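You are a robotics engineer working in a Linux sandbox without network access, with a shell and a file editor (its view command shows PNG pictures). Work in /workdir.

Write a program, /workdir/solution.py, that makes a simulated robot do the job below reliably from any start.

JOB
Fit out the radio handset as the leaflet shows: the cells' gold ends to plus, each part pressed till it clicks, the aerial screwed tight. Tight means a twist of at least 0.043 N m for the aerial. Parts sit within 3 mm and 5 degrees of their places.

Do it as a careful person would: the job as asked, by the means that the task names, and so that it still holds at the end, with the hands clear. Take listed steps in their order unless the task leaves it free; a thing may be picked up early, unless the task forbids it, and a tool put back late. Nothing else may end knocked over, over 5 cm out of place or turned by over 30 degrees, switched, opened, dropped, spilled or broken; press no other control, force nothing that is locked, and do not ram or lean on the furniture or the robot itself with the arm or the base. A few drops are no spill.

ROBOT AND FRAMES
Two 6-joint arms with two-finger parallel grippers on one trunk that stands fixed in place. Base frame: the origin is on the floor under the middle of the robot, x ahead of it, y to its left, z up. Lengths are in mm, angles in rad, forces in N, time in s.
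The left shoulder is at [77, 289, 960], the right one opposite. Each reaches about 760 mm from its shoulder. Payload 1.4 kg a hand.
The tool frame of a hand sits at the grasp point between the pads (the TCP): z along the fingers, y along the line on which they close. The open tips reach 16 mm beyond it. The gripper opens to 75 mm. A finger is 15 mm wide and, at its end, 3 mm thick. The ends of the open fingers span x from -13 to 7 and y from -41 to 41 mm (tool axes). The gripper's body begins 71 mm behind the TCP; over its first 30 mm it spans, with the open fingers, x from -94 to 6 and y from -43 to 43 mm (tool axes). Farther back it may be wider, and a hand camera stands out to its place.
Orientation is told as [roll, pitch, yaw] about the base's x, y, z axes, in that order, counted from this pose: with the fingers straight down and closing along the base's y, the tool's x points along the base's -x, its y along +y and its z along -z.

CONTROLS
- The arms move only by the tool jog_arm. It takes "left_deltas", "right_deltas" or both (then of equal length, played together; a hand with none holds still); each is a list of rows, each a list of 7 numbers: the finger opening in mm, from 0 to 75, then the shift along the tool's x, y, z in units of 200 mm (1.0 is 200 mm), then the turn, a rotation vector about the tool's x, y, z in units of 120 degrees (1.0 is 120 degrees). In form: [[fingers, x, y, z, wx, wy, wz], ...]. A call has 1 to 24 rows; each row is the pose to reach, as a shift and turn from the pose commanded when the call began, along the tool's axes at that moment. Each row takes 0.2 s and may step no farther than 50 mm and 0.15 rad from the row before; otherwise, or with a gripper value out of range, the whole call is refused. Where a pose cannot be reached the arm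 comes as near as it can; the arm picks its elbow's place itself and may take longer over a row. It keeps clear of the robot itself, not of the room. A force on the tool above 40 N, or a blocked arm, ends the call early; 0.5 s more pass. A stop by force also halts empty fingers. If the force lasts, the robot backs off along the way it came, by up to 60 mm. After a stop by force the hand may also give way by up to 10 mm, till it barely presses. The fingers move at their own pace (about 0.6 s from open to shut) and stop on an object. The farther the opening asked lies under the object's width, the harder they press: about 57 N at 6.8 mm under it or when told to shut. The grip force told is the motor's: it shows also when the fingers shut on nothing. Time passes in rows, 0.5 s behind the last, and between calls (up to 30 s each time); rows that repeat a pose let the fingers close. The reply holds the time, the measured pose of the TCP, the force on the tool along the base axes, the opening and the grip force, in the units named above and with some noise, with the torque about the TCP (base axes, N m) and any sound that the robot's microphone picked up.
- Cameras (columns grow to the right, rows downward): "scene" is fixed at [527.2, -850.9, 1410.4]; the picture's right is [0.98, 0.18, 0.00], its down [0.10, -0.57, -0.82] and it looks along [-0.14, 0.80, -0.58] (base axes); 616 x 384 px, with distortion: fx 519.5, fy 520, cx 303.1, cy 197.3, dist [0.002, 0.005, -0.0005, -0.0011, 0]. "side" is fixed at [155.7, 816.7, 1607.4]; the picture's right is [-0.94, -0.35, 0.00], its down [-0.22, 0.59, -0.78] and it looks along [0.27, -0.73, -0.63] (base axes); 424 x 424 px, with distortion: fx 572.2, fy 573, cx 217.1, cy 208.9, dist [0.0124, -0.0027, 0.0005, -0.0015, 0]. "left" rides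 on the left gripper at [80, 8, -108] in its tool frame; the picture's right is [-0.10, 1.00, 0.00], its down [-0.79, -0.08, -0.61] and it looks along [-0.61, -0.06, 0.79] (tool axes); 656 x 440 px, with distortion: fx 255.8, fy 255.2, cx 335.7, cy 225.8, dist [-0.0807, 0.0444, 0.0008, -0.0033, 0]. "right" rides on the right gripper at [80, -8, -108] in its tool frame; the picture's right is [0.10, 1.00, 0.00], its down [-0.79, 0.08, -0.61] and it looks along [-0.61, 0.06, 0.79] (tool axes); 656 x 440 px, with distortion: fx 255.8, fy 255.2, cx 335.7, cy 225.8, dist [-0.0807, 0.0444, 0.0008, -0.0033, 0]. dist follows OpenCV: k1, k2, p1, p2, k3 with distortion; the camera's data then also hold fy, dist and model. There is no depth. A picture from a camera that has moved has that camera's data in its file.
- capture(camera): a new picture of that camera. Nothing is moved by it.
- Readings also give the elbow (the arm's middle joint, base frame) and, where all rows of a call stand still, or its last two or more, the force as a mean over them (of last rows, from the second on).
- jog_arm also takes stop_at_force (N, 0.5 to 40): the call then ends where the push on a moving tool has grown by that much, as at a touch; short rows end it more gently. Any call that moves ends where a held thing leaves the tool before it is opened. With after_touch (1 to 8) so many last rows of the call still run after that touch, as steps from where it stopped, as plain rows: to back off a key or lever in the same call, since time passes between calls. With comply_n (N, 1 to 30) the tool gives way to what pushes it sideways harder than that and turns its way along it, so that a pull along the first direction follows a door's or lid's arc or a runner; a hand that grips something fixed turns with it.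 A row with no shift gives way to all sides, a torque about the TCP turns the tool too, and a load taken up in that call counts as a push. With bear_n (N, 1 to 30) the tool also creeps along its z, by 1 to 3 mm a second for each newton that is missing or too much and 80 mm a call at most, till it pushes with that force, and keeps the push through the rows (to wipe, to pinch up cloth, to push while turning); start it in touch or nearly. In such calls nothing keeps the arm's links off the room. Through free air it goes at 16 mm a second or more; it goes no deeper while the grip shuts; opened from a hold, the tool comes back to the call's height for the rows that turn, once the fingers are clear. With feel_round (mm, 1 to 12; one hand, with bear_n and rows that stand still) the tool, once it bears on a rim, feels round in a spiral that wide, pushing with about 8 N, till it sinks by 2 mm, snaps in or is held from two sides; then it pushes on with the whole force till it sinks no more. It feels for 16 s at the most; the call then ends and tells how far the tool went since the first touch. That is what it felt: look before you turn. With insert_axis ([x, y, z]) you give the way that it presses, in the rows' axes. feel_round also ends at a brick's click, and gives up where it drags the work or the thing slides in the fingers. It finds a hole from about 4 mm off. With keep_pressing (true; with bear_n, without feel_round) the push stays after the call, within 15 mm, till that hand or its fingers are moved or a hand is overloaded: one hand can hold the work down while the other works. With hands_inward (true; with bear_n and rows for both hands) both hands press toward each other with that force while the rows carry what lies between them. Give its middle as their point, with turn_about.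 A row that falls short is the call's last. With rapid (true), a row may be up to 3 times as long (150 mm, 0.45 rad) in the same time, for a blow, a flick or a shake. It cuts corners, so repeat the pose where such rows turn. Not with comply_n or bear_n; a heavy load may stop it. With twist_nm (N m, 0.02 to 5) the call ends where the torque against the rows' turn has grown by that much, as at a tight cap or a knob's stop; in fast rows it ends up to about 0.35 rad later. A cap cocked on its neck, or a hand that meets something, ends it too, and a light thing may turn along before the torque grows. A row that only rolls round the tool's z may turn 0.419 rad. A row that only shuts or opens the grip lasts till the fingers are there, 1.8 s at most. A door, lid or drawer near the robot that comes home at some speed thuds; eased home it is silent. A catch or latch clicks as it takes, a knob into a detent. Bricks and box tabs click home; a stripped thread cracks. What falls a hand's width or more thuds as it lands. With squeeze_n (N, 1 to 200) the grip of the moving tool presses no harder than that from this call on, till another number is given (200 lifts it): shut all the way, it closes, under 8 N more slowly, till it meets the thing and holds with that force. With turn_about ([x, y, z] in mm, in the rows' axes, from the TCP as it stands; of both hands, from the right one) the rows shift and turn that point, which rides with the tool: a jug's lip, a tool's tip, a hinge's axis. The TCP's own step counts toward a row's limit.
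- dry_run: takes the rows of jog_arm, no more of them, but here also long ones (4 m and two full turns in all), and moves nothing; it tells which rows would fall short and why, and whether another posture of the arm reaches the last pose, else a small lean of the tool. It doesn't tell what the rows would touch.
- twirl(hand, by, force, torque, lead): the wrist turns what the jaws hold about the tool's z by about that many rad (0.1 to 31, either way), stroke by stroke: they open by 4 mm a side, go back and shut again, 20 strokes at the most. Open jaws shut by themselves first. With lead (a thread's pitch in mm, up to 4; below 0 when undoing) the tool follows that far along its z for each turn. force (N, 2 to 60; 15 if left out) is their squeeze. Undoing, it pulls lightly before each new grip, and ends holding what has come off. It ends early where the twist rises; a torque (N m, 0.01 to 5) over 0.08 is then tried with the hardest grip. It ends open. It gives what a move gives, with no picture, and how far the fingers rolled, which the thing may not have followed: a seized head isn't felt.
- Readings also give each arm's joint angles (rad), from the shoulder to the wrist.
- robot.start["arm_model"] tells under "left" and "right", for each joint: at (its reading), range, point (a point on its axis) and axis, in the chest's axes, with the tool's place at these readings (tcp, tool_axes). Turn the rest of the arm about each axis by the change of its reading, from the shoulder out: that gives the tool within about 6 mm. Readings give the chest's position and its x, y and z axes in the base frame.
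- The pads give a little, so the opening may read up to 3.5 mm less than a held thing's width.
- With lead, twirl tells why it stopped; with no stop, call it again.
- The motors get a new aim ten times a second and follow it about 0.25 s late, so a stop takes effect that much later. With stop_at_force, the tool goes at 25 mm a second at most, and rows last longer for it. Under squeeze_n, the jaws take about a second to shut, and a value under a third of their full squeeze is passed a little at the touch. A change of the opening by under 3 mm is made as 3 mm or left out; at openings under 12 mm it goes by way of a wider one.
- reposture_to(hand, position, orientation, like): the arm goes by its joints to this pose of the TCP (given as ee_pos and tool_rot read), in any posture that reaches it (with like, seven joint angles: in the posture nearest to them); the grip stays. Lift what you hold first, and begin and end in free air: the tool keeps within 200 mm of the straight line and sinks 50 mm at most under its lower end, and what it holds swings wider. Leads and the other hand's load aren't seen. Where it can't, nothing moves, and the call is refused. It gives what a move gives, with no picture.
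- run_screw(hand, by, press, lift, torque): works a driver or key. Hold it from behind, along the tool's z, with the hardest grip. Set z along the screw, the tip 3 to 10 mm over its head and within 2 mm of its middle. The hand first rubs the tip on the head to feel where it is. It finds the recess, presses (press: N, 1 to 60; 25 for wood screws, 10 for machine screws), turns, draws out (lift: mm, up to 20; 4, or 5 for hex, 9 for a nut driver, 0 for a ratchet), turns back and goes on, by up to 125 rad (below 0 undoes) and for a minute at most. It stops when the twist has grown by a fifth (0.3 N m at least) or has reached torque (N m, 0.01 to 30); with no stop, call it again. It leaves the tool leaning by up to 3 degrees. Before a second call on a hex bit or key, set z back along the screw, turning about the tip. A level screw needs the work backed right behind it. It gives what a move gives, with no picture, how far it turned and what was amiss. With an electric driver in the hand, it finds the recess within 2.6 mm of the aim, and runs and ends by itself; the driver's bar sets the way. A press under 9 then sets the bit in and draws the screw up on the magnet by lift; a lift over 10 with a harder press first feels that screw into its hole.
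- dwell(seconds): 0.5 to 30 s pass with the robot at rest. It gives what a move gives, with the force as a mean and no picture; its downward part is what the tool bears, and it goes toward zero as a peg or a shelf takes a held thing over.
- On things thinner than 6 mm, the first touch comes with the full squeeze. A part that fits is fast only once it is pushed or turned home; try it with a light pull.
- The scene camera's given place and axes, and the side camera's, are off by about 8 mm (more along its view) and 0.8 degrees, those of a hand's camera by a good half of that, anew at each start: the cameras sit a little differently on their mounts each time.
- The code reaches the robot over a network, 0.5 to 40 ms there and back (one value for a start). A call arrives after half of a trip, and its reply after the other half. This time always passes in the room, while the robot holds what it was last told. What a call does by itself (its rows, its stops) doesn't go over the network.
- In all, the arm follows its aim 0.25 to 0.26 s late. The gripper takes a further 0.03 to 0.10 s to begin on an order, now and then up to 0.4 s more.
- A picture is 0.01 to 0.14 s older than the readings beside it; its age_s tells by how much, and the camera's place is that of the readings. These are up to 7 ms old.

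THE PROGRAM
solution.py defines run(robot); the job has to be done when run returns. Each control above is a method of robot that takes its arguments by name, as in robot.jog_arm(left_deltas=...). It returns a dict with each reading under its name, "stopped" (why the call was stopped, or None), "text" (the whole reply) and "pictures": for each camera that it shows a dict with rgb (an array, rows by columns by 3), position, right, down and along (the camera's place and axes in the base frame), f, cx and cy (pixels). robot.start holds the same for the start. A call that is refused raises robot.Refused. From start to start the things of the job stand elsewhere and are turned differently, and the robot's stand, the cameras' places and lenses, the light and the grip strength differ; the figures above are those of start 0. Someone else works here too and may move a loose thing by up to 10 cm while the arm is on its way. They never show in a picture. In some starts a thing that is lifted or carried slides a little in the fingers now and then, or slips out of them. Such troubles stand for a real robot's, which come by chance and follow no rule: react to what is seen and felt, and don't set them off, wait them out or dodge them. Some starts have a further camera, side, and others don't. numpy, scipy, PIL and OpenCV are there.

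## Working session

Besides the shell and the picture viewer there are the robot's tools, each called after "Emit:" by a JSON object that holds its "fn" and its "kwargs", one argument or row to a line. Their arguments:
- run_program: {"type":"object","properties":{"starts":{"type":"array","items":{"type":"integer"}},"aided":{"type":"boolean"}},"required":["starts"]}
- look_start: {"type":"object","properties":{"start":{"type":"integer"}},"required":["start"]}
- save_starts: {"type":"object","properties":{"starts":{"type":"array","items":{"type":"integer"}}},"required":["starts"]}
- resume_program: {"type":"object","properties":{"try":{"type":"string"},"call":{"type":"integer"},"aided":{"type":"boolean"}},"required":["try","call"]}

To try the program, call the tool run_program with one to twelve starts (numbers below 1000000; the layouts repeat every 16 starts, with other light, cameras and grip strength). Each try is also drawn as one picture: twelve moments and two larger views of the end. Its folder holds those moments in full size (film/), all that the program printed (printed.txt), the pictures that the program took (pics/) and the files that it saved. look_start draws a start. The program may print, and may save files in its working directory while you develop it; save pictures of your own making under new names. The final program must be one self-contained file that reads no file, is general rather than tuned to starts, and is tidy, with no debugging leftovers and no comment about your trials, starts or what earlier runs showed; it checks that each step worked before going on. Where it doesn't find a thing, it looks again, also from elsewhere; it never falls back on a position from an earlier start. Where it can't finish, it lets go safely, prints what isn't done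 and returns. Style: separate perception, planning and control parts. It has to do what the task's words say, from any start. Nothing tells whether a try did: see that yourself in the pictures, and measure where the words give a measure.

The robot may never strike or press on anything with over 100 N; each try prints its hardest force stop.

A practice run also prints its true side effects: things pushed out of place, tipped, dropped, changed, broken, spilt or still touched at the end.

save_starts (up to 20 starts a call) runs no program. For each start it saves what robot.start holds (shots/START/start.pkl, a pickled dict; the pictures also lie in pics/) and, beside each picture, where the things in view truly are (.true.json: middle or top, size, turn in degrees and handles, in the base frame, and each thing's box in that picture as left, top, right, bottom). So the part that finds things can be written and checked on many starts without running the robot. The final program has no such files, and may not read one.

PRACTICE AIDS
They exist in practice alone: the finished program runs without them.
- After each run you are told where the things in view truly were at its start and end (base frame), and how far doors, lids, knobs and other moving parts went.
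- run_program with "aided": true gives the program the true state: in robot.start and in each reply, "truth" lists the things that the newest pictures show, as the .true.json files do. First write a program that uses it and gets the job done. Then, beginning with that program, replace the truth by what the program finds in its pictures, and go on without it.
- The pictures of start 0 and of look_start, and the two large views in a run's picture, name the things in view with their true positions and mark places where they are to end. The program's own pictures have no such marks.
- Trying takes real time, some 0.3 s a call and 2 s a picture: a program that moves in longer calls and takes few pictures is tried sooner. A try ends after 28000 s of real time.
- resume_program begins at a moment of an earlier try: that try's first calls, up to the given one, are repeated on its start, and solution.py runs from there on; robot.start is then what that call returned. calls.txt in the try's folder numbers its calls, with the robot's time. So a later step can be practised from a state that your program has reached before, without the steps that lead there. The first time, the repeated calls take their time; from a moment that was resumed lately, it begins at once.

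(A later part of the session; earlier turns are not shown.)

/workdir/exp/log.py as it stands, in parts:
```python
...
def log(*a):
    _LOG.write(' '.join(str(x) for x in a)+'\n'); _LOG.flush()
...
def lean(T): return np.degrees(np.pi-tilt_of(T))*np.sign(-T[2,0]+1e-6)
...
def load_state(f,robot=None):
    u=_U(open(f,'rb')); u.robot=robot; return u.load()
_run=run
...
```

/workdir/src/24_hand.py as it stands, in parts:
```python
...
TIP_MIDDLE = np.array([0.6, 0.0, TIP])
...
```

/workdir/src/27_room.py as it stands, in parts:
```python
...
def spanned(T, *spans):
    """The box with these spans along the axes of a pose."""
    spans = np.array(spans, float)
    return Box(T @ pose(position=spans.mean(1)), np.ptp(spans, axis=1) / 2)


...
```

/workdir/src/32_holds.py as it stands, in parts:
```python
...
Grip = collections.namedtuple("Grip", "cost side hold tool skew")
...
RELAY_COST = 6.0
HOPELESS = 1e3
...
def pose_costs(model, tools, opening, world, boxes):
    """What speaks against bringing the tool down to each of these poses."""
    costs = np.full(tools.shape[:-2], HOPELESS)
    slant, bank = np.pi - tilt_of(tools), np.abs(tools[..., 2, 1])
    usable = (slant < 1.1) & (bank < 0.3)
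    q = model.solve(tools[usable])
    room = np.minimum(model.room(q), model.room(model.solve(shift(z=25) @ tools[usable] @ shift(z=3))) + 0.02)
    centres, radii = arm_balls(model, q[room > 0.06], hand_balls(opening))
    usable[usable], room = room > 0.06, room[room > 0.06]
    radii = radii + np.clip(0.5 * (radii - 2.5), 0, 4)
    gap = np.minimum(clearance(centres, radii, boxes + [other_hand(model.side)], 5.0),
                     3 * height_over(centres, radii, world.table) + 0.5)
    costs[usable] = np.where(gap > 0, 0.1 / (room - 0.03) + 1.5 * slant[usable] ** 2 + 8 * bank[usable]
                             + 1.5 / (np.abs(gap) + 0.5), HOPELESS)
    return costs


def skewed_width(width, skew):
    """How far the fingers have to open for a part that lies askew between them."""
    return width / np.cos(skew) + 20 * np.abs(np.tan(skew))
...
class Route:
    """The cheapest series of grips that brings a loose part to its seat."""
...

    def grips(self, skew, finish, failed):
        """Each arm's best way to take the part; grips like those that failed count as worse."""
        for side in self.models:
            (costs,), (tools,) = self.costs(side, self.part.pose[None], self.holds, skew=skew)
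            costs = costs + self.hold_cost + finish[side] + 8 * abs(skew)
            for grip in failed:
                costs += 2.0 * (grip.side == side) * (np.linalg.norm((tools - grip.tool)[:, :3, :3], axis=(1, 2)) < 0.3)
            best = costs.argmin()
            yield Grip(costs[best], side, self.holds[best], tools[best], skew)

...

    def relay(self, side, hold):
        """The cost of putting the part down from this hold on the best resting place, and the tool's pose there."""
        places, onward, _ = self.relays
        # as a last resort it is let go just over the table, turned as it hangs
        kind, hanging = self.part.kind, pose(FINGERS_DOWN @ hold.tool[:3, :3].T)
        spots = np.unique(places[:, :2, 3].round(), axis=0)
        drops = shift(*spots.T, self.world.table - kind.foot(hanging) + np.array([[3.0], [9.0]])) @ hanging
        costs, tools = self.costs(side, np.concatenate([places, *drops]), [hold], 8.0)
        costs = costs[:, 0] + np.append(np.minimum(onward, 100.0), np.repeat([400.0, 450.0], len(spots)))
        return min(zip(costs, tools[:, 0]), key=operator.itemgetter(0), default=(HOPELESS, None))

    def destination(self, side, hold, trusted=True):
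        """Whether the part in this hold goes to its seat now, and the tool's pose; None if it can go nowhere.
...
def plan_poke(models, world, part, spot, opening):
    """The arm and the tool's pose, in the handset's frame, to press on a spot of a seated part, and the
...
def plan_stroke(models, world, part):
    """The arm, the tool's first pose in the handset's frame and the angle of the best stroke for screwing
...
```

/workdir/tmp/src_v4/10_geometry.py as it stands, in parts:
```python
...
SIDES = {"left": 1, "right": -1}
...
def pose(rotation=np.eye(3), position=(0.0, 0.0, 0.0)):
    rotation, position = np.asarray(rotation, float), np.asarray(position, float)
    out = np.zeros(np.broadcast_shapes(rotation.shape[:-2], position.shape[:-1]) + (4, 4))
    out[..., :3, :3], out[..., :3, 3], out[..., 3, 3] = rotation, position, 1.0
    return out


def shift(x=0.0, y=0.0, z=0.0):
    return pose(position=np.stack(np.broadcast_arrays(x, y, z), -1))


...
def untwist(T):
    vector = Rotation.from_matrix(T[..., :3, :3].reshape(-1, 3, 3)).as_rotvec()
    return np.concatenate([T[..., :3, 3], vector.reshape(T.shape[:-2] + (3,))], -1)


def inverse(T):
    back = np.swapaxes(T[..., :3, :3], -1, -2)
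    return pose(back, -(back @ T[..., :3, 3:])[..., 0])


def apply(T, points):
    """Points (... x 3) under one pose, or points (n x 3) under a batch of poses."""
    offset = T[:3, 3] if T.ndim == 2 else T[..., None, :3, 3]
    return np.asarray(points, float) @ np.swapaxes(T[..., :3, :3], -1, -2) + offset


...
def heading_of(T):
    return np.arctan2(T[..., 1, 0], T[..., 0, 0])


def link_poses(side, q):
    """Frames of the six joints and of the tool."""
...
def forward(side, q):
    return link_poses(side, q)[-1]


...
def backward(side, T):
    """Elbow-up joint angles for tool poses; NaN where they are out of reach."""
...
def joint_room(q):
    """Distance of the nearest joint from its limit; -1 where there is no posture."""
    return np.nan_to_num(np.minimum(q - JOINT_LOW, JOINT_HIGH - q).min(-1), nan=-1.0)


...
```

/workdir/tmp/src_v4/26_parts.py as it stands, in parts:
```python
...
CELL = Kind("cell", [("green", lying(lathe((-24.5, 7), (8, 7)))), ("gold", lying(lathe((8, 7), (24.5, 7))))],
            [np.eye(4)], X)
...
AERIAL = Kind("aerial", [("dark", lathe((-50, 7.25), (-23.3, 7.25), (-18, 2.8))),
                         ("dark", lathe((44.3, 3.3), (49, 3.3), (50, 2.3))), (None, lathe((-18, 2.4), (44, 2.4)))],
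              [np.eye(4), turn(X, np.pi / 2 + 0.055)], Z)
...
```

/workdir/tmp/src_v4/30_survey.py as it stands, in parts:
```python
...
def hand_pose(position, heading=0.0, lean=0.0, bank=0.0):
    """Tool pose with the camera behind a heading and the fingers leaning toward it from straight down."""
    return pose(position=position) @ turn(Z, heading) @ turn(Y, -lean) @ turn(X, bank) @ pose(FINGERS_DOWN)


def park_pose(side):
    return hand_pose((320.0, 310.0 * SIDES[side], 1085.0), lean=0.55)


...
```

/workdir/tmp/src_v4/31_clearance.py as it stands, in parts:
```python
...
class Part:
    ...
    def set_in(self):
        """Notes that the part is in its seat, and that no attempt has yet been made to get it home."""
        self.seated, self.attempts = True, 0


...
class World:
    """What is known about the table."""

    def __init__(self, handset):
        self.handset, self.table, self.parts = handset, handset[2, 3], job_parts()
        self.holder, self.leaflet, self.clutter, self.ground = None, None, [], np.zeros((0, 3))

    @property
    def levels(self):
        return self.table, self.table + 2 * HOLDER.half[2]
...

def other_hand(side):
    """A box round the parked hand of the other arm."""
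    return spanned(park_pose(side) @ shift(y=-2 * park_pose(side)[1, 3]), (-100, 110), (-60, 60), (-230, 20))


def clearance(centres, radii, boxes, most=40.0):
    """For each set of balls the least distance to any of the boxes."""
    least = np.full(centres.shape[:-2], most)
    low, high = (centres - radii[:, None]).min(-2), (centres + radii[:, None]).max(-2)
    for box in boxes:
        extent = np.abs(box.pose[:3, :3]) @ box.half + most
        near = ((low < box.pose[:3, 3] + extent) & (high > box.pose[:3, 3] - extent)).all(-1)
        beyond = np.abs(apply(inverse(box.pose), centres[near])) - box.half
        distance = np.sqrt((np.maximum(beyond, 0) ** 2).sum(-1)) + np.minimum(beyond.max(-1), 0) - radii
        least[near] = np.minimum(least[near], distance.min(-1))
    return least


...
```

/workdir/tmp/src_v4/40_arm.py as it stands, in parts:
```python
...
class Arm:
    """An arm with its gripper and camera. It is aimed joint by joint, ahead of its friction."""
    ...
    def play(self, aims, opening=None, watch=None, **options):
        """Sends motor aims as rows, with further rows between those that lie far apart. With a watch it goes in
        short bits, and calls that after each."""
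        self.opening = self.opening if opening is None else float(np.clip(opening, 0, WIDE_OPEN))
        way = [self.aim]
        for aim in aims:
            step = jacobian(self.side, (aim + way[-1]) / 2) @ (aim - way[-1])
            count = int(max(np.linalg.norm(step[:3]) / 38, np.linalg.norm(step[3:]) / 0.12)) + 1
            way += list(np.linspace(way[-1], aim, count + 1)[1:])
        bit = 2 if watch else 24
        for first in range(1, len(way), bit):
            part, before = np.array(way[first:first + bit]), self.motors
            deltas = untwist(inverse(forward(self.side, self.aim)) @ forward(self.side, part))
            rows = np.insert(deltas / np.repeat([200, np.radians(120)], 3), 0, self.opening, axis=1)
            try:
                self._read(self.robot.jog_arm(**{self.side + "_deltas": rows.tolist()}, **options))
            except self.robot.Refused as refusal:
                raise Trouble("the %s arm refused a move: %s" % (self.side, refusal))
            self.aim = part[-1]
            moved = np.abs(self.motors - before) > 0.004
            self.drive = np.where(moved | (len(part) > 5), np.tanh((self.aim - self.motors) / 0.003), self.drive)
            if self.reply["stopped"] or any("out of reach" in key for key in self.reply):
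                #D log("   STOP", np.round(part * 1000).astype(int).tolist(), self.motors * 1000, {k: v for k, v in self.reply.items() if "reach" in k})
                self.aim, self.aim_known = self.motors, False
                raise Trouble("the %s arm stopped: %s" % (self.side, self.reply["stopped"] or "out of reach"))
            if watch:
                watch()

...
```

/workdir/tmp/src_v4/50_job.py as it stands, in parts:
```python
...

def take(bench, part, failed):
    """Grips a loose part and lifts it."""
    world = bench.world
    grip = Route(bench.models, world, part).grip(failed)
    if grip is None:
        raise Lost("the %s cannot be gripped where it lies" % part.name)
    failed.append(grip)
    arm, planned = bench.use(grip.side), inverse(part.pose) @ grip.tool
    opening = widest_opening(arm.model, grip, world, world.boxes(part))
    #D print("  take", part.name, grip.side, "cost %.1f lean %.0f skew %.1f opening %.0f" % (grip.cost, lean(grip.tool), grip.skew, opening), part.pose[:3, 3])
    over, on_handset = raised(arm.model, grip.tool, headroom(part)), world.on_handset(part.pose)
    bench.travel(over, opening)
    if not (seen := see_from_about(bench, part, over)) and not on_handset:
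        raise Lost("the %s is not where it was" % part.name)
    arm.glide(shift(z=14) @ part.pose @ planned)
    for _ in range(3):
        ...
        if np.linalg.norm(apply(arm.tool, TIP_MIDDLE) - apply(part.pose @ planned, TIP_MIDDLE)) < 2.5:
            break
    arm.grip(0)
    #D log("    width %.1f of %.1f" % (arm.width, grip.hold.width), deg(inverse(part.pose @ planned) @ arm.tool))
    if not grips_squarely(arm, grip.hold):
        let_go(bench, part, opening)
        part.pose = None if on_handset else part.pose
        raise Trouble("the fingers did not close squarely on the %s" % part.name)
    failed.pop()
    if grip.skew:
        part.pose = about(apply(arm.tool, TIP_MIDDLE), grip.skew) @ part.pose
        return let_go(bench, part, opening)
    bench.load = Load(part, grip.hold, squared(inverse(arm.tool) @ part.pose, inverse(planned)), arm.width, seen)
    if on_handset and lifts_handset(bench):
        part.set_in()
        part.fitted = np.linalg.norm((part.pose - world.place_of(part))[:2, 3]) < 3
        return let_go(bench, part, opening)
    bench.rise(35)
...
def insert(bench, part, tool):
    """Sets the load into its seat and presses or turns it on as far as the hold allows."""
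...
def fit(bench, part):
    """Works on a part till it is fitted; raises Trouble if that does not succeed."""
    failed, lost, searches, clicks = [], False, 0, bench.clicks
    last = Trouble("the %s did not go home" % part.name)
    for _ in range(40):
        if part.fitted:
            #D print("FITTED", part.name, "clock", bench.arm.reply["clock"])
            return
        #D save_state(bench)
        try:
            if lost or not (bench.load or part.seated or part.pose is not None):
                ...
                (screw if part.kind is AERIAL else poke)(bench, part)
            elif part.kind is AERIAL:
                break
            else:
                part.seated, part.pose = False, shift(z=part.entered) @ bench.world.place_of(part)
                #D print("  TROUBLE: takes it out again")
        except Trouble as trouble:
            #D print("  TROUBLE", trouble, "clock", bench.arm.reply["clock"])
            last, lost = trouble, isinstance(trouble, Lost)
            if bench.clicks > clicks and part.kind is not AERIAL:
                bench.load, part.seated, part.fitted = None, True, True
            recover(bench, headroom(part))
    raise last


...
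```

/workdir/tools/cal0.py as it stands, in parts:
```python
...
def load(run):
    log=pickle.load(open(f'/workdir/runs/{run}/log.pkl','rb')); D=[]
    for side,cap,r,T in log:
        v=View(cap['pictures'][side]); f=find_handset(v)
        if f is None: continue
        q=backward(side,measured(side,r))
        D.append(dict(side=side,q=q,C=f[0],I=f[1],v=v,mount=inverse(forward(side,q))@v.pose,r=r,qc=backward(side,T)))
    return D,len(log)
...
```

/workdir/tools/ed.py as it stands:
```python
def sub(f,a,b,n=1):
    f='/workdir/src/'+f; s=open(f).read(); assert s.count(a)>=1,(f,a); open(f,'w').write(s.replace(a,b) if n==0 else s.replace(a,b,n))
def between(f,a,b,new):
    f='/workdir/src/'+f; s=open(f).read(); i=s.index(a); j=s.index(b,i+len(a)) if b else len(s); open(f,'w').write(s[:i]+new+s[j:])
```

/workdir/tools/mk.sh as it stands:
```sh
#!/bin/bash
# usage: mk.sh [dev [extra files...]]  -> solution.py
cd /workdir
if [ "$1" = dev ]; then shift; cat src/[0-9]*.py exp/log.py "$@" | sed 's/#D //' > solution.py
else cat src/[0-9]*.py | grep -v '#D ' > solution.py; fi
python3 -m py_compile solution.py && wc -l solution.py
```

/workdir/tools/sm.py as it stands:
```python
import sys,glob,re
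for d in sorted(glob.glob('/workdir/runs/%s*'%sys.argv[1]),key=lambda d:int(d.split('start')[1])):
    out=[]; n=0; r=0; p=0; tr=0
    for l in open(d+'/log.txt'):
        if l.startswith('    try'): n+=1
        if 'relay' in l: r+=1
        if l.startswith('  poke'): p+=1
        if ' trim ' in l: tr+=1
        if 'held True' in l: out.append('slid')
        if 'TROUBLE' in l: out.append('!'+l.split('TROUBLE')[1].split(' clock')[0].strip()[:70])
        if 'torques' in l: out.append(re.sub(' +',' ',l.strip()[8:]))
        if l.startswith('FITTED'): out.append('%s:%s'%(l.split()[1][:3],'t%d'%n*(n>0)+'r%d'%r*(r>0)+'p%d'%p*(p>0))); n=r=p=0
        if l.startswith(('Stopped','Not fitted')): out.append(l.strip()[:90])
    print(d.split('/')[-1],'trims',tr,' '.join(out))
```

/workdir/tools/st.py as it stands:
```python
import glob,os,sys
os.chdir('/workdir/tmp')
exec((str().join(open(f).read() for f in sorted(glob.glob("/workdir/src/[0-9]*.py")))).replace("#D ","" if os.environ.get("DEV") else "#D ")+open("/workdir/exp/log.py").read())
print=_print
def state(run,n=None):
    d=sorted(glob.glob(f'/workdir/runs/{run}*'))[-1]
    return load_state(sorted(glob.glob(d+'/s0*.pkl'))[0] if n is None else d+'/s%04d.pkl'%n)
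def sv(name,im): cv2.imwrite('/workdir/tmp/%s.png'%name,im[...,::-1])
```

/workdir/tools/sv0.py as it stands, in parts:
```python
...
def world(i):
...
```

```bash
cd /workdir && python3 tools/sm.py 044 | cut -c1-400; grep -c STOP runs/04[1-4]*/log.txt | grep -v ':0'
```

```text
044_start32 trims 30 fir:p1 sec:p1 !the cover is not where it was cov:t1 cry:t1 red:t1 blu:t1 [ 50 70 60 50 40 70 70 50 60 80 50 140 200 210 190] aer:t1
044_start35 trims 51 fir:r1p1 sec:p1 cov:t1 cry:t3 red:t1 slid blu:t1 [ 80 40 70 100 40 90 70 50 50 40 70 130 190 190 160] aer:t1
044_start44 trims 202 fir:p1 sec:p1 cov:t1 cry:t1r1 red:t4 !the left arm stopped: out of reach !the left arm stopped: out of reach !the left arm stopped: out of reach !the left arm stopped: out of reach !the left arm stopped: out of reach !the left arm stopped: out of reach !the left arm stopped: out of reach !the left arm stopped: out of reach !the left arm stopped: out of reach !the left arm sto
044_start45 trims 40 fir:p1 sec:r1p1 cov:t1 cry:t1r1 red:t2 slid blu:t1 [ 80 50 60 40 90 60 60 70 80 30 70 80 150 180 160] aer:t1
044_start46 trims 69 fir:r1p3 sec:p1 slid cov:t1 cry:t2r1 red:t1 blu:t1 [ 60 90 60 80 80 100 70 110 90 100 120 150 150 190 200] aer:t1
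044_start47 trims 56 fir:p1 sec:p1 cov:t1 cry:t1r1 red:t2 blu:t1 [ 10 70 90 90 120 70 90 110 60 50 80 130 200 170 240] aer:t1
runs/041_start0/log.txt:2
runs/041_start13/log.txt:4
runs/041_start14/log.txt:4
runs/042_start13/log.txt:1
runs/044_start44/log.txt:39
```

```bash
cd /workdir && grep STOP runs/044_start44/log.txt | sed 's/.*\]\] //' | cut -c1-600 | sed -n '1,3p;10,16p;30,33p'; for r in 041_start0 041_start13 041_start14 042_start13; do echo $r; grep STOP runs/$r/log.txt | sed 's/.*\]\] //' | cut -c1-400 | head -2; done; grep -h STOP runs/0[23]*/log.txt | sed 's/.*\]\] //' | grep reach | cut -c1-330 | head
```

```text
[1000.7  295.1 2169.6  436.4 2046.6 1158.0] {'left hand out of reach, approached as far as the arm can': "row 1 (row 1: the arm would meet the robot's body; short by 3.0 mm and 0.0 rad)"}
[1003.8  297.2 2167.1  442.5 2051.0 1158.8] {'left hand out of reach, approached as far as the arm can': "row 1 (row 1: the arm would meet the robot's body; short by 5.0 mm and 0.0 rad)"}
[1000.1  301.1 2161.8  444.9 2043.4 1155.1] {'left hand out of reach, approached as far as the arm can': "row 1 (row 1: the arm would meet the robot's body; short by 3.0 mm and 0.0 rad)"}
[1001.8  297.4 2166.2  440.9 2045.3 1150.3] {'left hand out of reach, approached as far as the arm can': "row 1 (row 1: the arm would meet the robot's body; short by 4.0 mm and 0.0 rad)"}
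[1002.3  299.6 2162.5  445.3 2040.8 1155.7] {'left hand out of reach, approached as far as the arm can': "row 2 (row 2: the arm would meet the robot's body; short by 4.0 mm and 0.0 rad)"}
[ 998.6  298.6 2164.2  444.6 2040.7 1154.0] {'left hand out of reach, approached as far as the arm can': "row 1 (row 1: the arm would meet the robot's body; short by 4.0 mm and 0.0 rad)"}
[1000.8  298.7 2164.4  443.1 2046.1 1153.4] {'left hand out of reach, approached as far as the arm can': "row 1 (row 1: the arm would meet the robot's body; short by 4.0 mm and 0.0 rad)"}
[1000.6  296.1 2169.1  438.2 2046.9 1151.8] {'left hand out of reach, approached as far as the arm can': "row 1 (row 1: the arm would meet the robot's body; short by 4.0 mm and 0.0 rad)"}
[1000.1  297.4 2166.0  438.7 2041.2 1155.2] {'left hand out of reach, approached as far as the arm can': "row 2 (row 2: the arm would meet the robot's body; short by 4.0 mm and 0.0 rad)"}
[1002.2  293.4 2173.2  433.9 2046.0 1157.7] {'left hand out of reach, approached as far as the arm can': "row 1 (row 1: the arm would meet the robot's body; short by 3.0 mm and 0.0 rad)"}
[ 999.9  292.7 2173.1  431.9 2037.5 1156.8] {'left hand out of reach, approached as far as the arm can': "row 2 (row 2: the arm would meet the robot's body; short by 4.0 mm and 0.0 rad)"}
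[ 998.2  294.5 2170.0  436.0 2036.3 1154.7] {'left hand out of reach, approached as far as the arm can': "row 2 (row 2: the arm would meet the robot's body; short by 4.0 mm and 0.0 rad)"}
[1003.2  302.0 2161.5  447.3 2050.2 1152.9] {'left hand out of reach, approached as far as the arm can': "row 1 (row 1: the arm would meet the robot's body; short by 3.0 mm and 0.0 rad)"}
[1005.2  300.3 2165.7  439.3 2052.7 1158.1] {'left hand out of reach, approached as far as the arm can': "row 1 (row 1: the arm would meet the robot's body; short by 5.0 mm and 0.0 rad)"}
041_start0
[ 271.0 1123.4  872.0 1062.9 1607.6  -74.1] {}
[ 535.7 1093.8  854.8  943.4 1871.2  751.1] {}
041_start13
[ 339.8  700.4 1578.7  513.0 1158.3 -939.6] {'left hand out of reach, approached as far as the arm can': "row 1 (row 1: the arm can't take that pose from this posture; short by 0.0 mm and 0.07 rad)"}
[ 338.9  691.4 1599.8  489.0 1161.8 -936.9] {'left hand out of reach, approached as far as the arm can': "row 1 (row 1: the arm can't take that pose from this posture; short by 0.0 mm and 0.07 rad)"}
041_start14
[ 497.3  851.9 1312.2  550.0 1149.7 -783.5] {'left hand out of reach, approached as far as the arm can': "row 1 (row 1: the arm can't take that pose from this posture; short by 0.0 mm and 0.087 rad)"}
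[ 500.8  851.1 1310.8  544.7 1149.4 -775.9] {'left hand out of reach, approached as far as the arm can': "row 1 (row 1: the arm can't take that pose from this posture; short by 0.0 mm and 0.087 rad)"}
042_start13
[ 341.9  689.6 1596.7  493.2 1162.4 -938.0] {'left hand out of reach, approached as far as the arm can': "row 1 (row 1: the arm can't take that pose from this posture; short by 0.0 mm and 0.07 rad)"}
```

```bash
cd /workdir && grep -rhoi "rows\? [0-9][^\"']*(row[^)]*)" runs/*/printed.txt runs/*/log.txt 2>/dev/null | sed 's/[0-9.]* mm and [0-9.]* rad//' | sort | uniq -c | sort -rn | head -20; cat > tmp/t.py <<'E'
exec(open('/workdir/tools/st.py').read())
b=state('044_start44',323)
q=np.array([1005, 323, 2187, 416, 2049, 1159])/1000
F=link_poses('left',q)
for f in F: print(f[:3,3])
print('cam',apply(F[-1],[80,8,-108]),'motor',apply(F[-1],[-94,0,-100]),apply(F[-1],[-44,0,-166]))
print(F[-1])
E
python3 tmp/t.py; ls runs/044_start44/film
```

```text
     34 row 1 (row 1: the arm would meet the robot's body; short by )
     10 row 1 (row 1: the arm can't take that pose from this posture; short by )
      5 row 2 (row 2: the arm would meet the robot's body; short by )
      1 row 4 (row 4: joint 4 at its end (1 is at the shoulder)
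      1 row 1 (row 1: the arm can't take that pose from this posture; short by ; no clear posture reaches the last pose from here)
[ 60.0 300.0 960.0]
[ 70.7 283.1 960.0]
[ 115.6  212.4 1210.3]
[ 219.2   49.4 1048.0]
[227.6  36.0 975.8]
[227.6  36.0 975.8]
[271.9  42.4 809.6]
cam [149.5  26.3 863.4] motor [302.5  50.9 943.1] [227.8  36.0 975.5]
[[ -0.8  -0.2   0.5 271.9]
 [ -0.2   1.0   0.1  42.4]
 [ -0.5  -0.0  -0.9 809.6]
 [  0.0   0.0   0.0   1.0]]
00_0s.png
01_37s.png
02_92s.png
03_142s.png
04_231s.png
05_365s.png
06_504s.png
07_772s.png
08_905s.png
09_1059s.png
10_1307s.png
11_1487s.png
```

View /workdir/runs/044_start44/film.png

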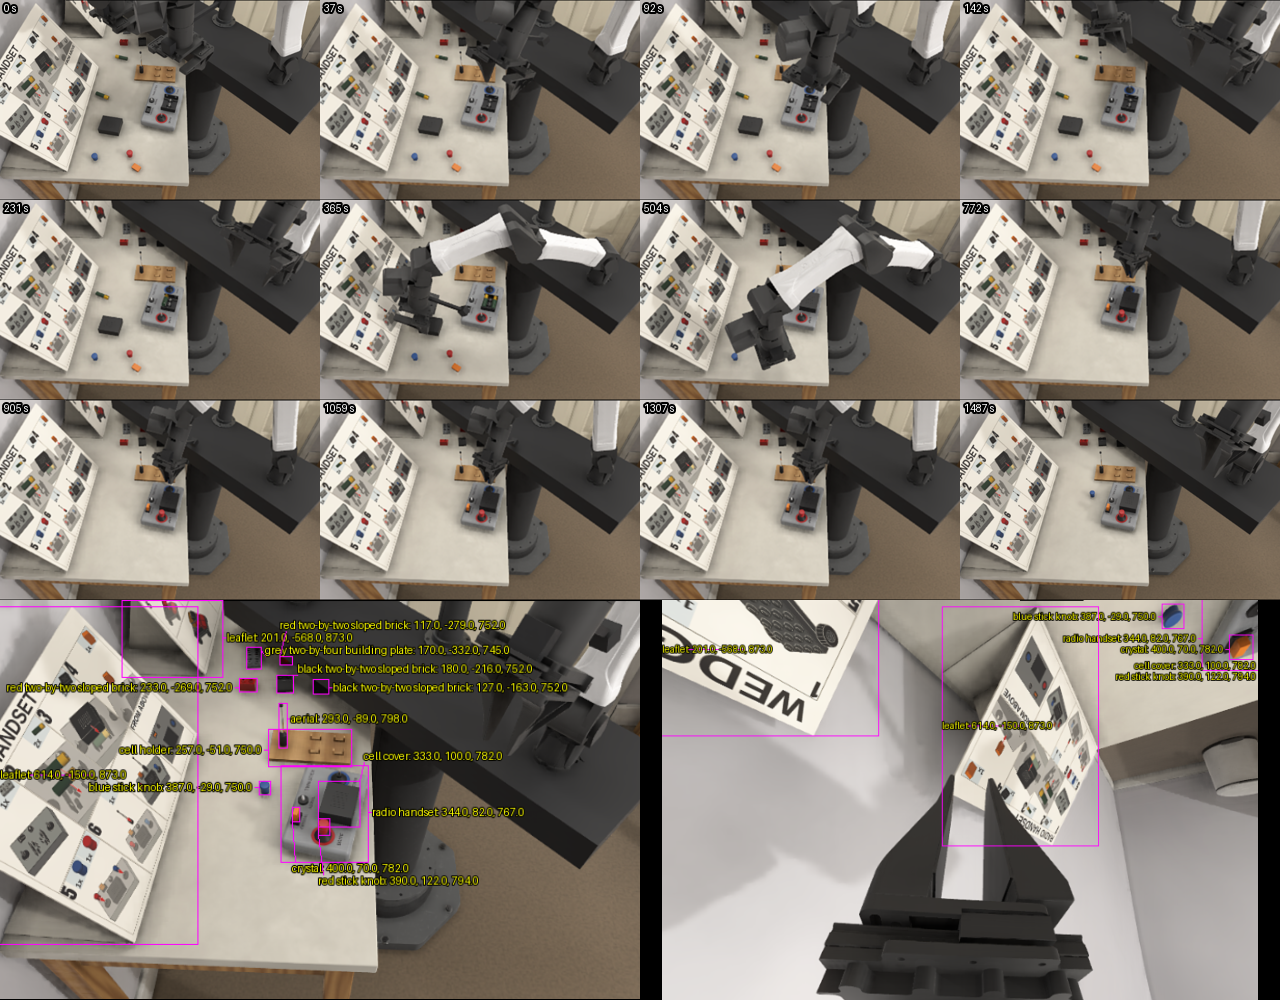

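```bash
cd /workdir && cat > tmp/probe.py <<'E'


def run(robot):
    f=open('probe.txt','w')
    arm=Arm(robot,'left')
    T0=forward('left',arm.motors)
    for y,z,lean_,hd in [(42,810,.55,0),(42,780,.55,0),(42,750,.55,0),(42,750,.0,0),(42,810,.0,0),(42,860,.55,0),(42,920,.55,0),(42,980,.55,0),(0,750,.8,0),(150,750,.55,0),(150,810,.55,0),(-40,810,.55,0),(42,810,.3,-1.2),(42,810,0,-1.5)]:
        xs=np.arange(330,90,-10.)
        Ts=hand_pose(np.c_[xs,0*xs+y,0*xs+z],hd,lean_)
        d=untwist(inverse(T0)@Ts)
        rows=np.insert(d/np.repeat([200,np.radians(120)],3),0,40,axis=1)
        try:
            r=robot.dry_run(left_deltas=rows.tolist())
            f.write('%s\n%s\n'%((y,z,lean_,hd),r['text']))
        except robot.Refused as e: f.write('refused %s\n'%e)
        f.write('room %s\n'%np.round(joint_room(backward('left',Ts))*100).astype(int).tolist())
        f.write('cam0 %s\n\n'%apply(Ts[0],[88,0,-118]))
    f.close()
E
tools/mk.sh dev tmp/probe.py
```

```text
2475 solution.py
```

Emit:
{"fn": "run_program", "kwargs": {
  "starts": [12],
  "aided": true
}}

```text
start 12: the program ran to its end; ended at 0 s after 14 calls; force stops 0; side effects: none; picture: runs/045_start12/film.png
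truly, at the start (base frame, mm): radio handset middle [345.0, 84.0, 767.0], turned -147.0 degrees; green cell middle [466.0, -96.0, 747.0], turned 112.0 degrees; green cell middle [300.0, -202.0, 747.0], turned -60.0 degrees; cell cover middle [521.0, 26.0, 752.0], turned -53.0 degrees; crystal middle [551.0, 187.0, 744.0], turned -166.0 degrees; red stick knob middle [538.0, 143.0, 750.0], turned 30.0 degrees; blue stick knob middle [620.0, 81.0, 750.0], turned 153.0 degrees; aerial middle [293.0, -89.0, 798.0], turned -137.0 degrees; cell holder middle [257.0, -51.0, 750.0], turned -137.0 degrees; black two-by-two sloped brick middle [180.0, -216.0, 752.0], turned 52.0 degrees; red two-by-two sloped brick middle [233.0, -269.0, 752.0], turned -135.0 degrees; leaflet middle [614.0, -150.0, 873.0], turned -137.0 degrees
truly, at the end (base frame, mm): radio handset middle [345.0, 84.0, 767.0], turned -147.0 degrees; green cell middle [466.0, -96.0, 747.0], turned 112.0 degrees; green cell middle [300.0, -202.0, 747.0], turned -60.0 degrees; cell cover middle [521.0, 26.0, 752.0], turned -53.0 degrees; crystal middle [551.0, 187.0, 744.0], turned -166.0 degrees; red stick knob middle [538.0, 143.0, 750.0], turned 30.0 degrees; blue stick knob middle [620.0, 81.0, 750.0], turned 153.0 degrees; aerial middle [293.0, -89.0, 798.0], turned -137.0 degrees; cell holder middle [257.0, -51.0, 750.0], turned -137.0 degrees; black two-by-two sloped brick middle [180.0, -216.0, 752.0], turned 52.0 degrees; red two-by-two sloped brick middle [233.0, -269.0, 752.0], turned -135.0 degrees; leaflet middle [614.0, -150.0, 873.0], turned -137.0 degrees
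```

```bash
cd /workdir && cut -c1-520 runs/045_start12/probe.txt
```

```text
(42, 810, 0.55, 0)
left hand would fall short: row 1, 2, 3, 4, 5, 6, 7, 8, 9, 10, 11, 12, 13, 14, 15, 16, 17, 18, 19, 20, 21, 22, 23, 24 (row 1: the arm would meet the other arm; short by 42.0 mm and 0.105 rad; no clear posture reaches the last pose from here)
room [93, 90, 88, 86, 83, 81, 79, 78, 76, 74, 73, 72, 71, 70, 69, 69, 69, 68, 67, 63, 58, 54, 49, 45]
cam0 [193.3  42.0 864.6]

(42, 780, 0.55, 0)
left hand would fall short: row 1, 2, 3, 4, 5, 6, 7, 8, 9, 10, 11, 12, 13, 14, 15, 16, 17, 18, 19, 20, 21, 22, 23, 24 (row 1: the arm would meet the other arm; short by 27.0 mm and 0.052 rad; no clear posture reaches the last pose from here)
room [90, 87, 85, 82, 80, 78, 76, 74, 72, 71, 69, 68, 67, 66, 66, 65, 65, 64, 64, 63, 58, 54, 49, 45]
cam0 [193.3  42.0 834.6]

(42, 750, 0.55, 0)
left hand would fall short: row 3, 4, 5, 6, 7, 8, 9, 10, 11, 12, 13, 14, 15, 16, 17, 18, 19, 20, 21, 22, 23, 24 (row 3: the arm would meet the robot's body; short by 6.0 mm and 0.0 rad; no clear posture reaches the last pose from here)
room [88, 85, 83, 80, 78, 76, 74, 72, 70, 69, 67, 66, 65, 64, 63, 63, 62, 62, 62, 62, 58, 54, 49, 45]
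cam0 [193.3  42.0 804.6]

(42, 750, 0.0, 0)
left hand would fall short: row 9, 10, 11, 12, 13, 14, 15, 16, 17, 18, 19, 20, 21, 22, 23, 24 (row 9: the arm would meet the robot's body; short by 5.0 mm and 0.0 rad; no clear posture reaches the last pose from here)
room [87, 89, 91, 93, 95, 97, 98, 100, 102, 102, 99, 96, 93, 90, 88, 85, 83, 80, 78, 76, 74, 73, 71, 70]
cam0 [242.0  42.0 868.0]

(42, 810, 0.0, 0)
left hand would fall short: row 2, 3, 4, 5, 6, 7, 8, 9, 10, 11, 12, 13, 14, 15, 16, 17, 18, 19, 20, 21, 22, 23, 24 (row 2: the arm would meet the other arm; short by 6.0 mm and 0.0 rad; no clear posture reaches the last pose from here)
room [69, 71, 72, 74, 76, 77, 79, 80, 81, 82, 84, 85, 86, 87, 87, 88, 89, 86, 84, 82, 81, 79, 77, 76]
cam0 [242.0  42.0 928.0]

(42, 860, 0.55, 0)
left hand would fall short: row 1, 2, 3, 4, 5, 6, 7, 8, 9, 10, 11, 12, 18, 19, 20, 21, 22, 23, 24 (row 1: the arm would meet the other arm; short by 7.0 mm and 0.017 rad; no clear posture reaches the last pose from here)
room [101, 99, 97, 94, 92, 90, 88, 87, 85, 84, 82, 81, 80, 80, 79, 79, 76, 71, 67, 63, 58, 54, 49, 45]
cam0 [193.3  42.0 914.6]

(42, 920, 0.55, 0)
every row is in reach
room [85, 84, 83, 83, 82, 80, 79, 78, 76, 75, 73, 71, 69, 67, 65, 63, 61, 58, 56, 54, 51, 49, 47, 44]
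cam0 [193.3  42.0 974.6]

(42, 980, 0.55, 0)
every row is in reach
room [61, 61, 60, 59, 58, 57, 55, 54, 52, 51, 49, 47, 45, 43, 41, 39, 36, 34, 32, 30, 27, 25, 22, 20]
cam0 [ 193.3   42.0 1034.6]

(0, 750, 0.8, 0)
left hand would fall short: row 1, 2, 3, 4, 5, 6, 7, 8, 9, 10, 11, 12, 13, 14, 15, 16, 17, 18, 19, 20, 21, 22, 23, 24 (row 1: the arm would meet the other arm; short by 117.0 mm and 0.297 rad; no clear posture reaches the last pose from here)
room [87, 86, 85, 84, 83, 81, 80, 80, 79, 78, 77, 76, 76, 73, 68, 64, 59, 54, 49, 45, 40, 35, 31, 26]
cam0 [184.0   0.0 769.1]

(150, 750, 0.55, 0)
left hand would fall short: row 3, 4, 5, 6, 7, 8, 9, 10, 11, 12, 13, 14, 15, 16, 17, 18, 19, 20, 21, 22, 23, 24 (row 3: the arm would meet the robot's body; short by 6.0 mm and 0.0 rad; no clear posture reaches the last pose from here)
room [53, 49, 46, 43, 40, 37, 35, 32, 30, 27, 25, 23, 22, 20, 19, 18, 17, 17, 17, 17, 17, 18, 19, 20]
cam0 [193.3 150.0 804.6]

(150, 810, 0.55, 0)
left hand would fall short: row 4, 5, 6, 7, 8, 9, 10, 11, 12, 13, 14, 15, 16, 17, 18, 19, 20, 21, 22, 23, 24 (row 4: the arm would meet the robot's body; short by 11.0 mm and 0.0 rad; no clear posture reaches the last pose from here)
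room [59, 56, 53, 50, 47, 44, 42, 39, 37, 35, 33, 32, 30, 29, 28, 28, 27, 27, 27, 27, 27, 28, 29, 30]
cam0 [193.3 150.0 864.6]

(-40, 810, 0.55, 0)
left hand would fall short: row 1, 2, 3, 4, 5, 6, 7, 8, 9, 10, 11, 12, 13, 14, 15, 16, 17, 18, 19, 20, 21, 22, 23, 24 (row 1: the arm would meet the other arm; short by 108.0 mm and 0.192 rad; no clear posture reaches the last pose from here)
room [108, 107, 107, 106, 105, 102, 99, 97, 94, 91, 88, 85, 82, 79, 76, 73, 69, 66, 63, 59, 56, 52, 49, 46]
cam0 [193.3 -40.0 864.6]

(42, 810, 0.3, -1.2)
left hand would fall short: row 1, 2, 3, 4, 5, 6, 7, 8, 9, 10, 11, 12, 13, 14, 15, 16, 17, 18, 19, 20, 21, 22, 23, 24 (row 1: the arm would meet the other arm; short by 33.0 mm and 0.175 rad; no clear posture reaches the last pose from here)
room [108, 107, 104, 100, 97, 94, 91, 88, 85, 83, 80, 78, 76, 73, 71, 70, 68, 66, 65, 64, 63, 62, 61, 60]
cam0 [286.9 152.9 896.7]

(42, 810, 0, -1.5)
left hand would fall short: row 1, 2, 3, 4, 5, 6, 7, 8, 9, 10, 11, 12, 13, 14, 15, 16, 17, 18, 19, 20, 21, 22, 23, 24 (row 1: the arm would meet the other arm; short by 95.0 mm and 0.611 rad; no clear posture reaches the last pose from here)
room [69, 70, 72, 73, 75, 76, 77, 78, 79, 80, 81, 82, 83, 84, 84, 85, 86, 86, 87, 87, 88, 88, 88, 88]
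cam0 [323.8 129.8 928.0]
```

```bash
cd /workdir && cat > tmp/e.py <<'E'
exec(open('/workdir/tools/ed.py').read())
between('31_clearance.py','def other_hand(side):','def clearance(','''def robot_boxes(side):
    """Boxes round the trunk's beam and round the parked hand of the other arm."""
    return [spanned(np.eye(4), (-155, 155), (-400, 400), (700, 895)),
            spanned(park_pose(side) @ shift(y=-2 * park_pose(side)[1, 3]), (-100, 110), (-60, 60), (-230, 20))]


''')
sub('31_clearance.py','boxes + [other_hand(model.side)]','boxes + robot_boxes(model.side)')
sub('32_holds.py','boxes + [other_hand(model.side)]','boxes + robot_boxes(model.side)')
sub('31_clearance.py','''None, None, [], np.zeros((0, 3))
''','''None, None, [], np.zeros((0, 3))
        self.mishaps = {side: [] for side in SIDES}
''')
sub('31_clearance.py','''    """What is known about the table."""''','''    """What is known about the table, and the poses of each tool at which something went wrong."""''')
sub('32_holds.py','''                             + 1.5 / (np.abs(gap) + 0.5), HOPELESS)
''','''                             + 1.5 / (np.abs(gap) + 0.5), HOPELESS)
    for T in world.mishaps[model.side]:
        apart = tools[usable] - T
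        costs[usable] += 2.5 * ((np.linalg.norm(apart[:, :2, 3], axis=1) < 30)
                                & (np.linalg.norm(apart[:, :3, :3], axis=(1, 2)) < 0.45))
''')
between('32_holds.py','    def grips(self, skew, finish, failed):','    def relay(self','''    def grips(self, skew, finish):
        """Each arm's best way to take the part."""
        for side in self.models:
            (costs,), (tools,) = self.costs(side, self.part.pose[None], self.holds, skew=skew)
            costs = costs + self.hold_cost + finish[side] + 8 * abs(skew)
            best = costs.argmin()
            yield Grip(costs[best], side, self.holds[best], tools[best], skew)

    def grip(self):
        """How best to take the part where it lies; None if there is no way."""
        cost = operator.attrgetter("cost")
        best = min(self.grips(0.0, self.seat_cost), key=cost)
        if best.cost > RELAY_COST + 5:
            _, onward, costs = self.relays
            finish = {side: self.finish(side, costs, onward) for side in self.models}
            best = min((grip for skew in (0.0, -0.3, 0.3, -0.6, 0.6) for grip in self.grips(skew, finish)), key=cost)
        return best if best.cost < HOPELESS else None

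''')
sub('50_job.py','def take(bench, part, failed):','def take(bench, part):')
sub('50_job.py','.grip(failed)','.grip()')
sub('50_job.py','    failed.append(grip)\n','')
sub('50_job.py','    failed.pop()\n','')
sub('50_job.py','take(bench, part, failed)','take(bench, part)')
sub('50_job.py','failed, lost, searches, clicks = [], False, 0, bench.clicks','lost, searches, clicks = False, 0, bench.clicks')
sub('50_job.py','''            last, lost = trouble, isinstance(trouble, Lost)
''','''            last, lost = trouble, isinstance(trouble, Lost)
            bench.world.mishaps[bench.arm.side].append(bench.arm.tool)
''')
between('40_arm.py','''            if self.reply["stopped"] or any(''','''                self.aim, self.aim_known = self.motors, False''','''            short = "".join(str(value).split("(")[0] for key, value in self.reply.items() if "out of reach" in key)
            #D if short or self.reply["stopped"]: log("   STOP", np.round(part * 1000).astype(int).tolist(), self.motors * 1000, {k: v for k, v in self.reply.items() if "reach" in k})
            if self.reply["stopped"] or str(len(rows)) in short.replace(",", " ").split():
''')
E
python3 tmp/e.py && cat > tmp/t.py <<'E'
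exec(open('/workdir/tools/st.py').read())
for run in ['044_start44','044_start45','043_start17']:
    b=state(run); w=b.world
    for p in w.parts:
        r=Route(b.models,w,p); g=r.grip(); d=g and r.destination(g.side,g.hold)
        print(run,p.name,g and (g.side,round(g.cost,1),round(lean(g.tool)),g.skew, d and (d[0],round(lean(d[1])))))
        p.set_in()
        if p.kind is not AERIAL: print('    poke',[ (lambda k:k and (k[0],round(lean(k[1]))))(plan_poke(b.models,w,p,apply(p.seat,(a*(p.kind.half[0]>20),0,p.kind.half[2])),6.0*(p.kind is CELL))) for a in (0,17,-17)])
    s=plan_stroke(b.models,w,p); print('   stroke',s and (s[0],np.degrees(s[2])))
E
python3 tmp/t.py
```

```text
Traceback (most recent call last):
  File "/workdir/tmp/t.py", line 5, in <module>
    r=Route(b.models,w,p); g=r.grip(); d=g and r.destination(g.side,g.hold)
                             ~~~~~~^^
  File "<string>", line 1511, in grip
  File "<string>", line 1484, in seat_cost
  File "<string>", line 1476, in seating
  File "<string>", line 1470, in costs
  File "<string>", line 1411, in pose_costs
AttributeError: 'World' object has no attribute 'mishaps'
```

Emit:
{"fn": "look_start", "kwargs": {
  "start": 6
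}}

```text
clock: 0.0
left_ee_pos: [316.9, 97.3, 966.1]
left_tool_rot: [-0.012, 0.002, -0.014]
left_force: [-0.3, -0.1, -0.2]
left_wrist_torque: [-0.04, 0.01, 0.01]
left_width: 75.0
left_grip_force: 0.0
left_joint angles: [0.588, 0.346, 0.0, 1.473, 1.318, 1.56, 0.574]
left_elbow: [151.0, 239.0, 1208.1]
right_ee_pos: [296.3, -153.1, 1001.5]
right_tool_rot: [0.014, 0.007, 0.009]
right_force: [0.4, -0.7, -0.4]
right_wrist_torque: [-0.01, -0.01, -0.03]
right_width: 75.0
right_grip_force: 0.0
right_joint angles: [0.476, 0.173, 0.0, 1.553, 1.415, 1.555, 0.468]
right_elbow: [117.8, -270.1, 1219.9]
chest position: [-0.0, 0.1, 960.1]
chest axes: [[1.0, 0.0, 0.0], [0.0, 1.0, 0.0], [0.0, 0.0, 1.0]]
pictures: runs/046_start6/pics/000_scene.png, runs/046_start6/pics/000_right.png, runs/046_start6/pics/000_left.png, runs/046_start6/pics/000_side.png
```

View /workdir/runs/046_start6/pics/000_scene.png

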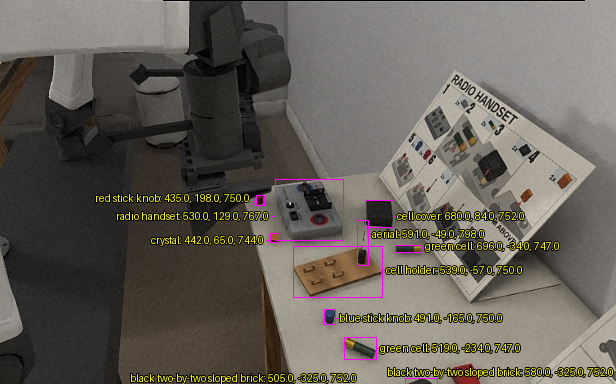

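```bash
cd /workdir && python3 - <<'E'
s=open('exp/log.py').read()
s=s.replace("u.robot=robot; return u.load()","u.robot=robot; b=u.load()\n    if not hasattr(b.world,'mishaps'): b.world.mishaps={s:[] for s in SIDES}\n    return b")
open('exp/log.py','w').write(s)
E
python3 tmp/t.py
```

```text
044_start44 first cell ('right', np.float64(1.5), 8, 0.0, (True, 22))
    poke [('left', 0), ('left', 0), ('left', 0)]
044_start44 second cell ('left', np.float64(2.3), 23, 0.0, (True, 8))
    poke [('left', 0), ('left', 0), ('left', 0)]
044_start44 cover ('left', np.float64(1.4), 15, 0.0, (True, 15))
    poke [('left', 0), ('left', 0), ('left', 0)]
044_start44 crystal ('left', np.float64(10.7), 38, 0.0, (False, -52))
    poke [('left', 0), ('left', 0), ('left', 0)]
044_start44 red knob ('left', np.float64(1.1), 0, 0.0, (True, 0))
    poke [('left', 0), ('left', 0), ('left', 0)]
044_start44 blue knob ('left', np.float64(2.2), 30, 0.0, (True, 30))
    poke [('left', 0), ('left', 0), ('left', 0)]
044_start44 aerial ('left', np.float64(2.3), 22, 0.0, (True, 23))
   stroke ('right', np.float64(97.49999999999999))
044_start45 first cell ('left', np.float64(2.3), -8, 0.0, (True, 7))
    poke [('left', 0), ('left', 0), ('left', 0)]
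044_start45 second cell ('right', np.float64(11.2), 45, 0.0, (False, 45))
    poke [('left', 0), ('left', 0), ('left', 0)]
044_start45 cover ('left', np.float64(1.7), 22, 0.0, (True, 22))
    poke [('left', 0), ('left', 0), ('left', 0)]
044_start45 crystal ('left', np.float64(11.1), -30, 0.0, (False, 60))
    poke [('left', 0), ('left', 0), ('left', 0)]
044_start45 red knob ('left', np.float64(1.1), 0, 0.0, (True, 0))
    poke [('left', 0), ('left', 0), ('left', 0)]
044_start45 blue knob ('left', np.float64(1.1), 7, 0.0, (True, 8))
    poke [('left', 0), ('left', 0), ('left', 0)]
044_start45 aerial ('right', np.float64(3.4), 30, 0.0, (True, 30))
   stroke ('left', np.float64(97.49999999999999))
043_start17 first cell ('left', np.float64(3.8), -12, 0.0, (True, 7))
    poke [('left', 8), ('left', 0), ('left', 8)]
043_start17 second cell ('right', np.float64(6.7), 12, 0.0, (True, 38))
    poke [('left', 0), ('left', 0), ('left', 0)]
043_start17 cover ('left', np.float64(1.2), 7, 0.0, (True, 8))
    poke [('left', 0), ('left', 0), ('left', 0)]
043_start17 crystal ('left', np.float64(11.9), 30, 0.0, (False, -60))
    poke [('left', 22), ('left', 22), ('left', 22)]
043_start17 red knob ('left', np.float64(1.5), -8, 0.0, (True, -8))
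    poke [('left', -8), ('left', -8), ('left', -8)]
043_start17 blue knob ('left', np.float64(1.2), 0, 0.0, (True, 0))
    poke [('left', 0), ('left', 0), ('left', 0)]
043_start17 aerial ('left', np.float64(2.6), 30, 0.0, (True, 30))
   stroke ('left', np.float64(97.49999999999999))
```

```bash
cd /workdir && cat > tmp/t.py <<'E'
exec(open('/workdir/tools/st.py').read())
b=load_state('/workdir/tmp/b6.pkl'); w=b.world; p=w.parts[1]
print(p.pose[:3,3],np.degrees(heading_of(p.pose)),'holder',w.holder[:3,3],np.degrees(heading_of(w.holder)),'leaflet',w.leaflet.pose,w.leaflet.half)
M=[('b6',b.models)]+[(r,state(r).models) for r in ['043_start17','043_start18','044_start32','044_start35','044_start44','044_start45','044_start46','044_start47']]
A=w.parts[-1].pose
for n,m in M:
    out=[]
    for case in range(3):
        w.parts[-1].pose=A if case==0 else None
        r=Route(m,w,p)
        if case==2: r.boxes=[]
        g=r.grip(); out.append(g and (g.side,round(float(g.cost),1),round(lean(g.tool)),g.skew,round(apply(g.hold.tool,TIP_MIDDLE)[0])))
    print(n,np.degrees(m['right'].zeros),m['right'].offset,out)
E
python3 tmp/t.py
```

```text
[695.2 -33.3 745.0] -12.56690667277088 holder [538.5 -56.6 742.1] 99.4796813794781 leaflet [[   0.0    0.5   -0.9  857.2]
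 [  -1.0    0.0   -0.0 -233.1]
 [   0.0    0.9    0.5  856.9]
 [   0.0    0.0    0.0    1.0]] [497.9 160.0  41.5]
b6 [ 0.0  1.0 -0.3 -1.7 -0.7 -1.7] [-7.2 -0.7  1.2] [None, None, ('right', 19.9, 50, 0.6, -15)]
043_start17 [-0.1  0.6 -0.1 -0.2 -1.7  1.6] [-0.7 -6.1  0.0] [None, None, ('right', 17.9, 50, 0.3, -15)]
043_start18 [ 0.5  1.3 -0.4 -1.7  2.1 -1.6] [-7.3  7.4  1.1] [None, None, ('right', 18.8, 50, 0.3, -15)]
044_start32 [-0.1  1.0 -0.3 -1.8 -1.5  0.6] [-7.4 -4.8  1.2] [None, None, ('right', 20.7, 50, 0.6, -15)]
044_start35 [ 0.1  0.7 -0.1  0.7  0.3 -0.1] [ 2.9  1.1 -0.6] [None, None, ('right', 17.8, 50, 0.3, -15)]
044_start44 [-0.2  0.7 -0.3  1.3 -2.0 -2.5] [ 5.4 -3.9 -1.1] [None, None, ('right', 17.3, 50, 0.3, -15)]
044_start45 [ 0.1  1.2 -0.1 -1.3  0.4 -1.8] [-5.5  2.7  0.9] [None, None, ('right', 17.9, 50, 0.3, -15)]
044_start46 [ 0.1  1.3 -0.2 -0.1 -1.2  3.5] [-0.6 -6.1  0.0] [None, None, ('right', 17.9, 50, 0.3, -15)]
044_start47 [-0.2  1.5  0.0  1.7 -1.9  2.0] [ 7.2 -7.1 -1.6] [None, None, ('right', 17.6, 50, 0.3, -15)]
```

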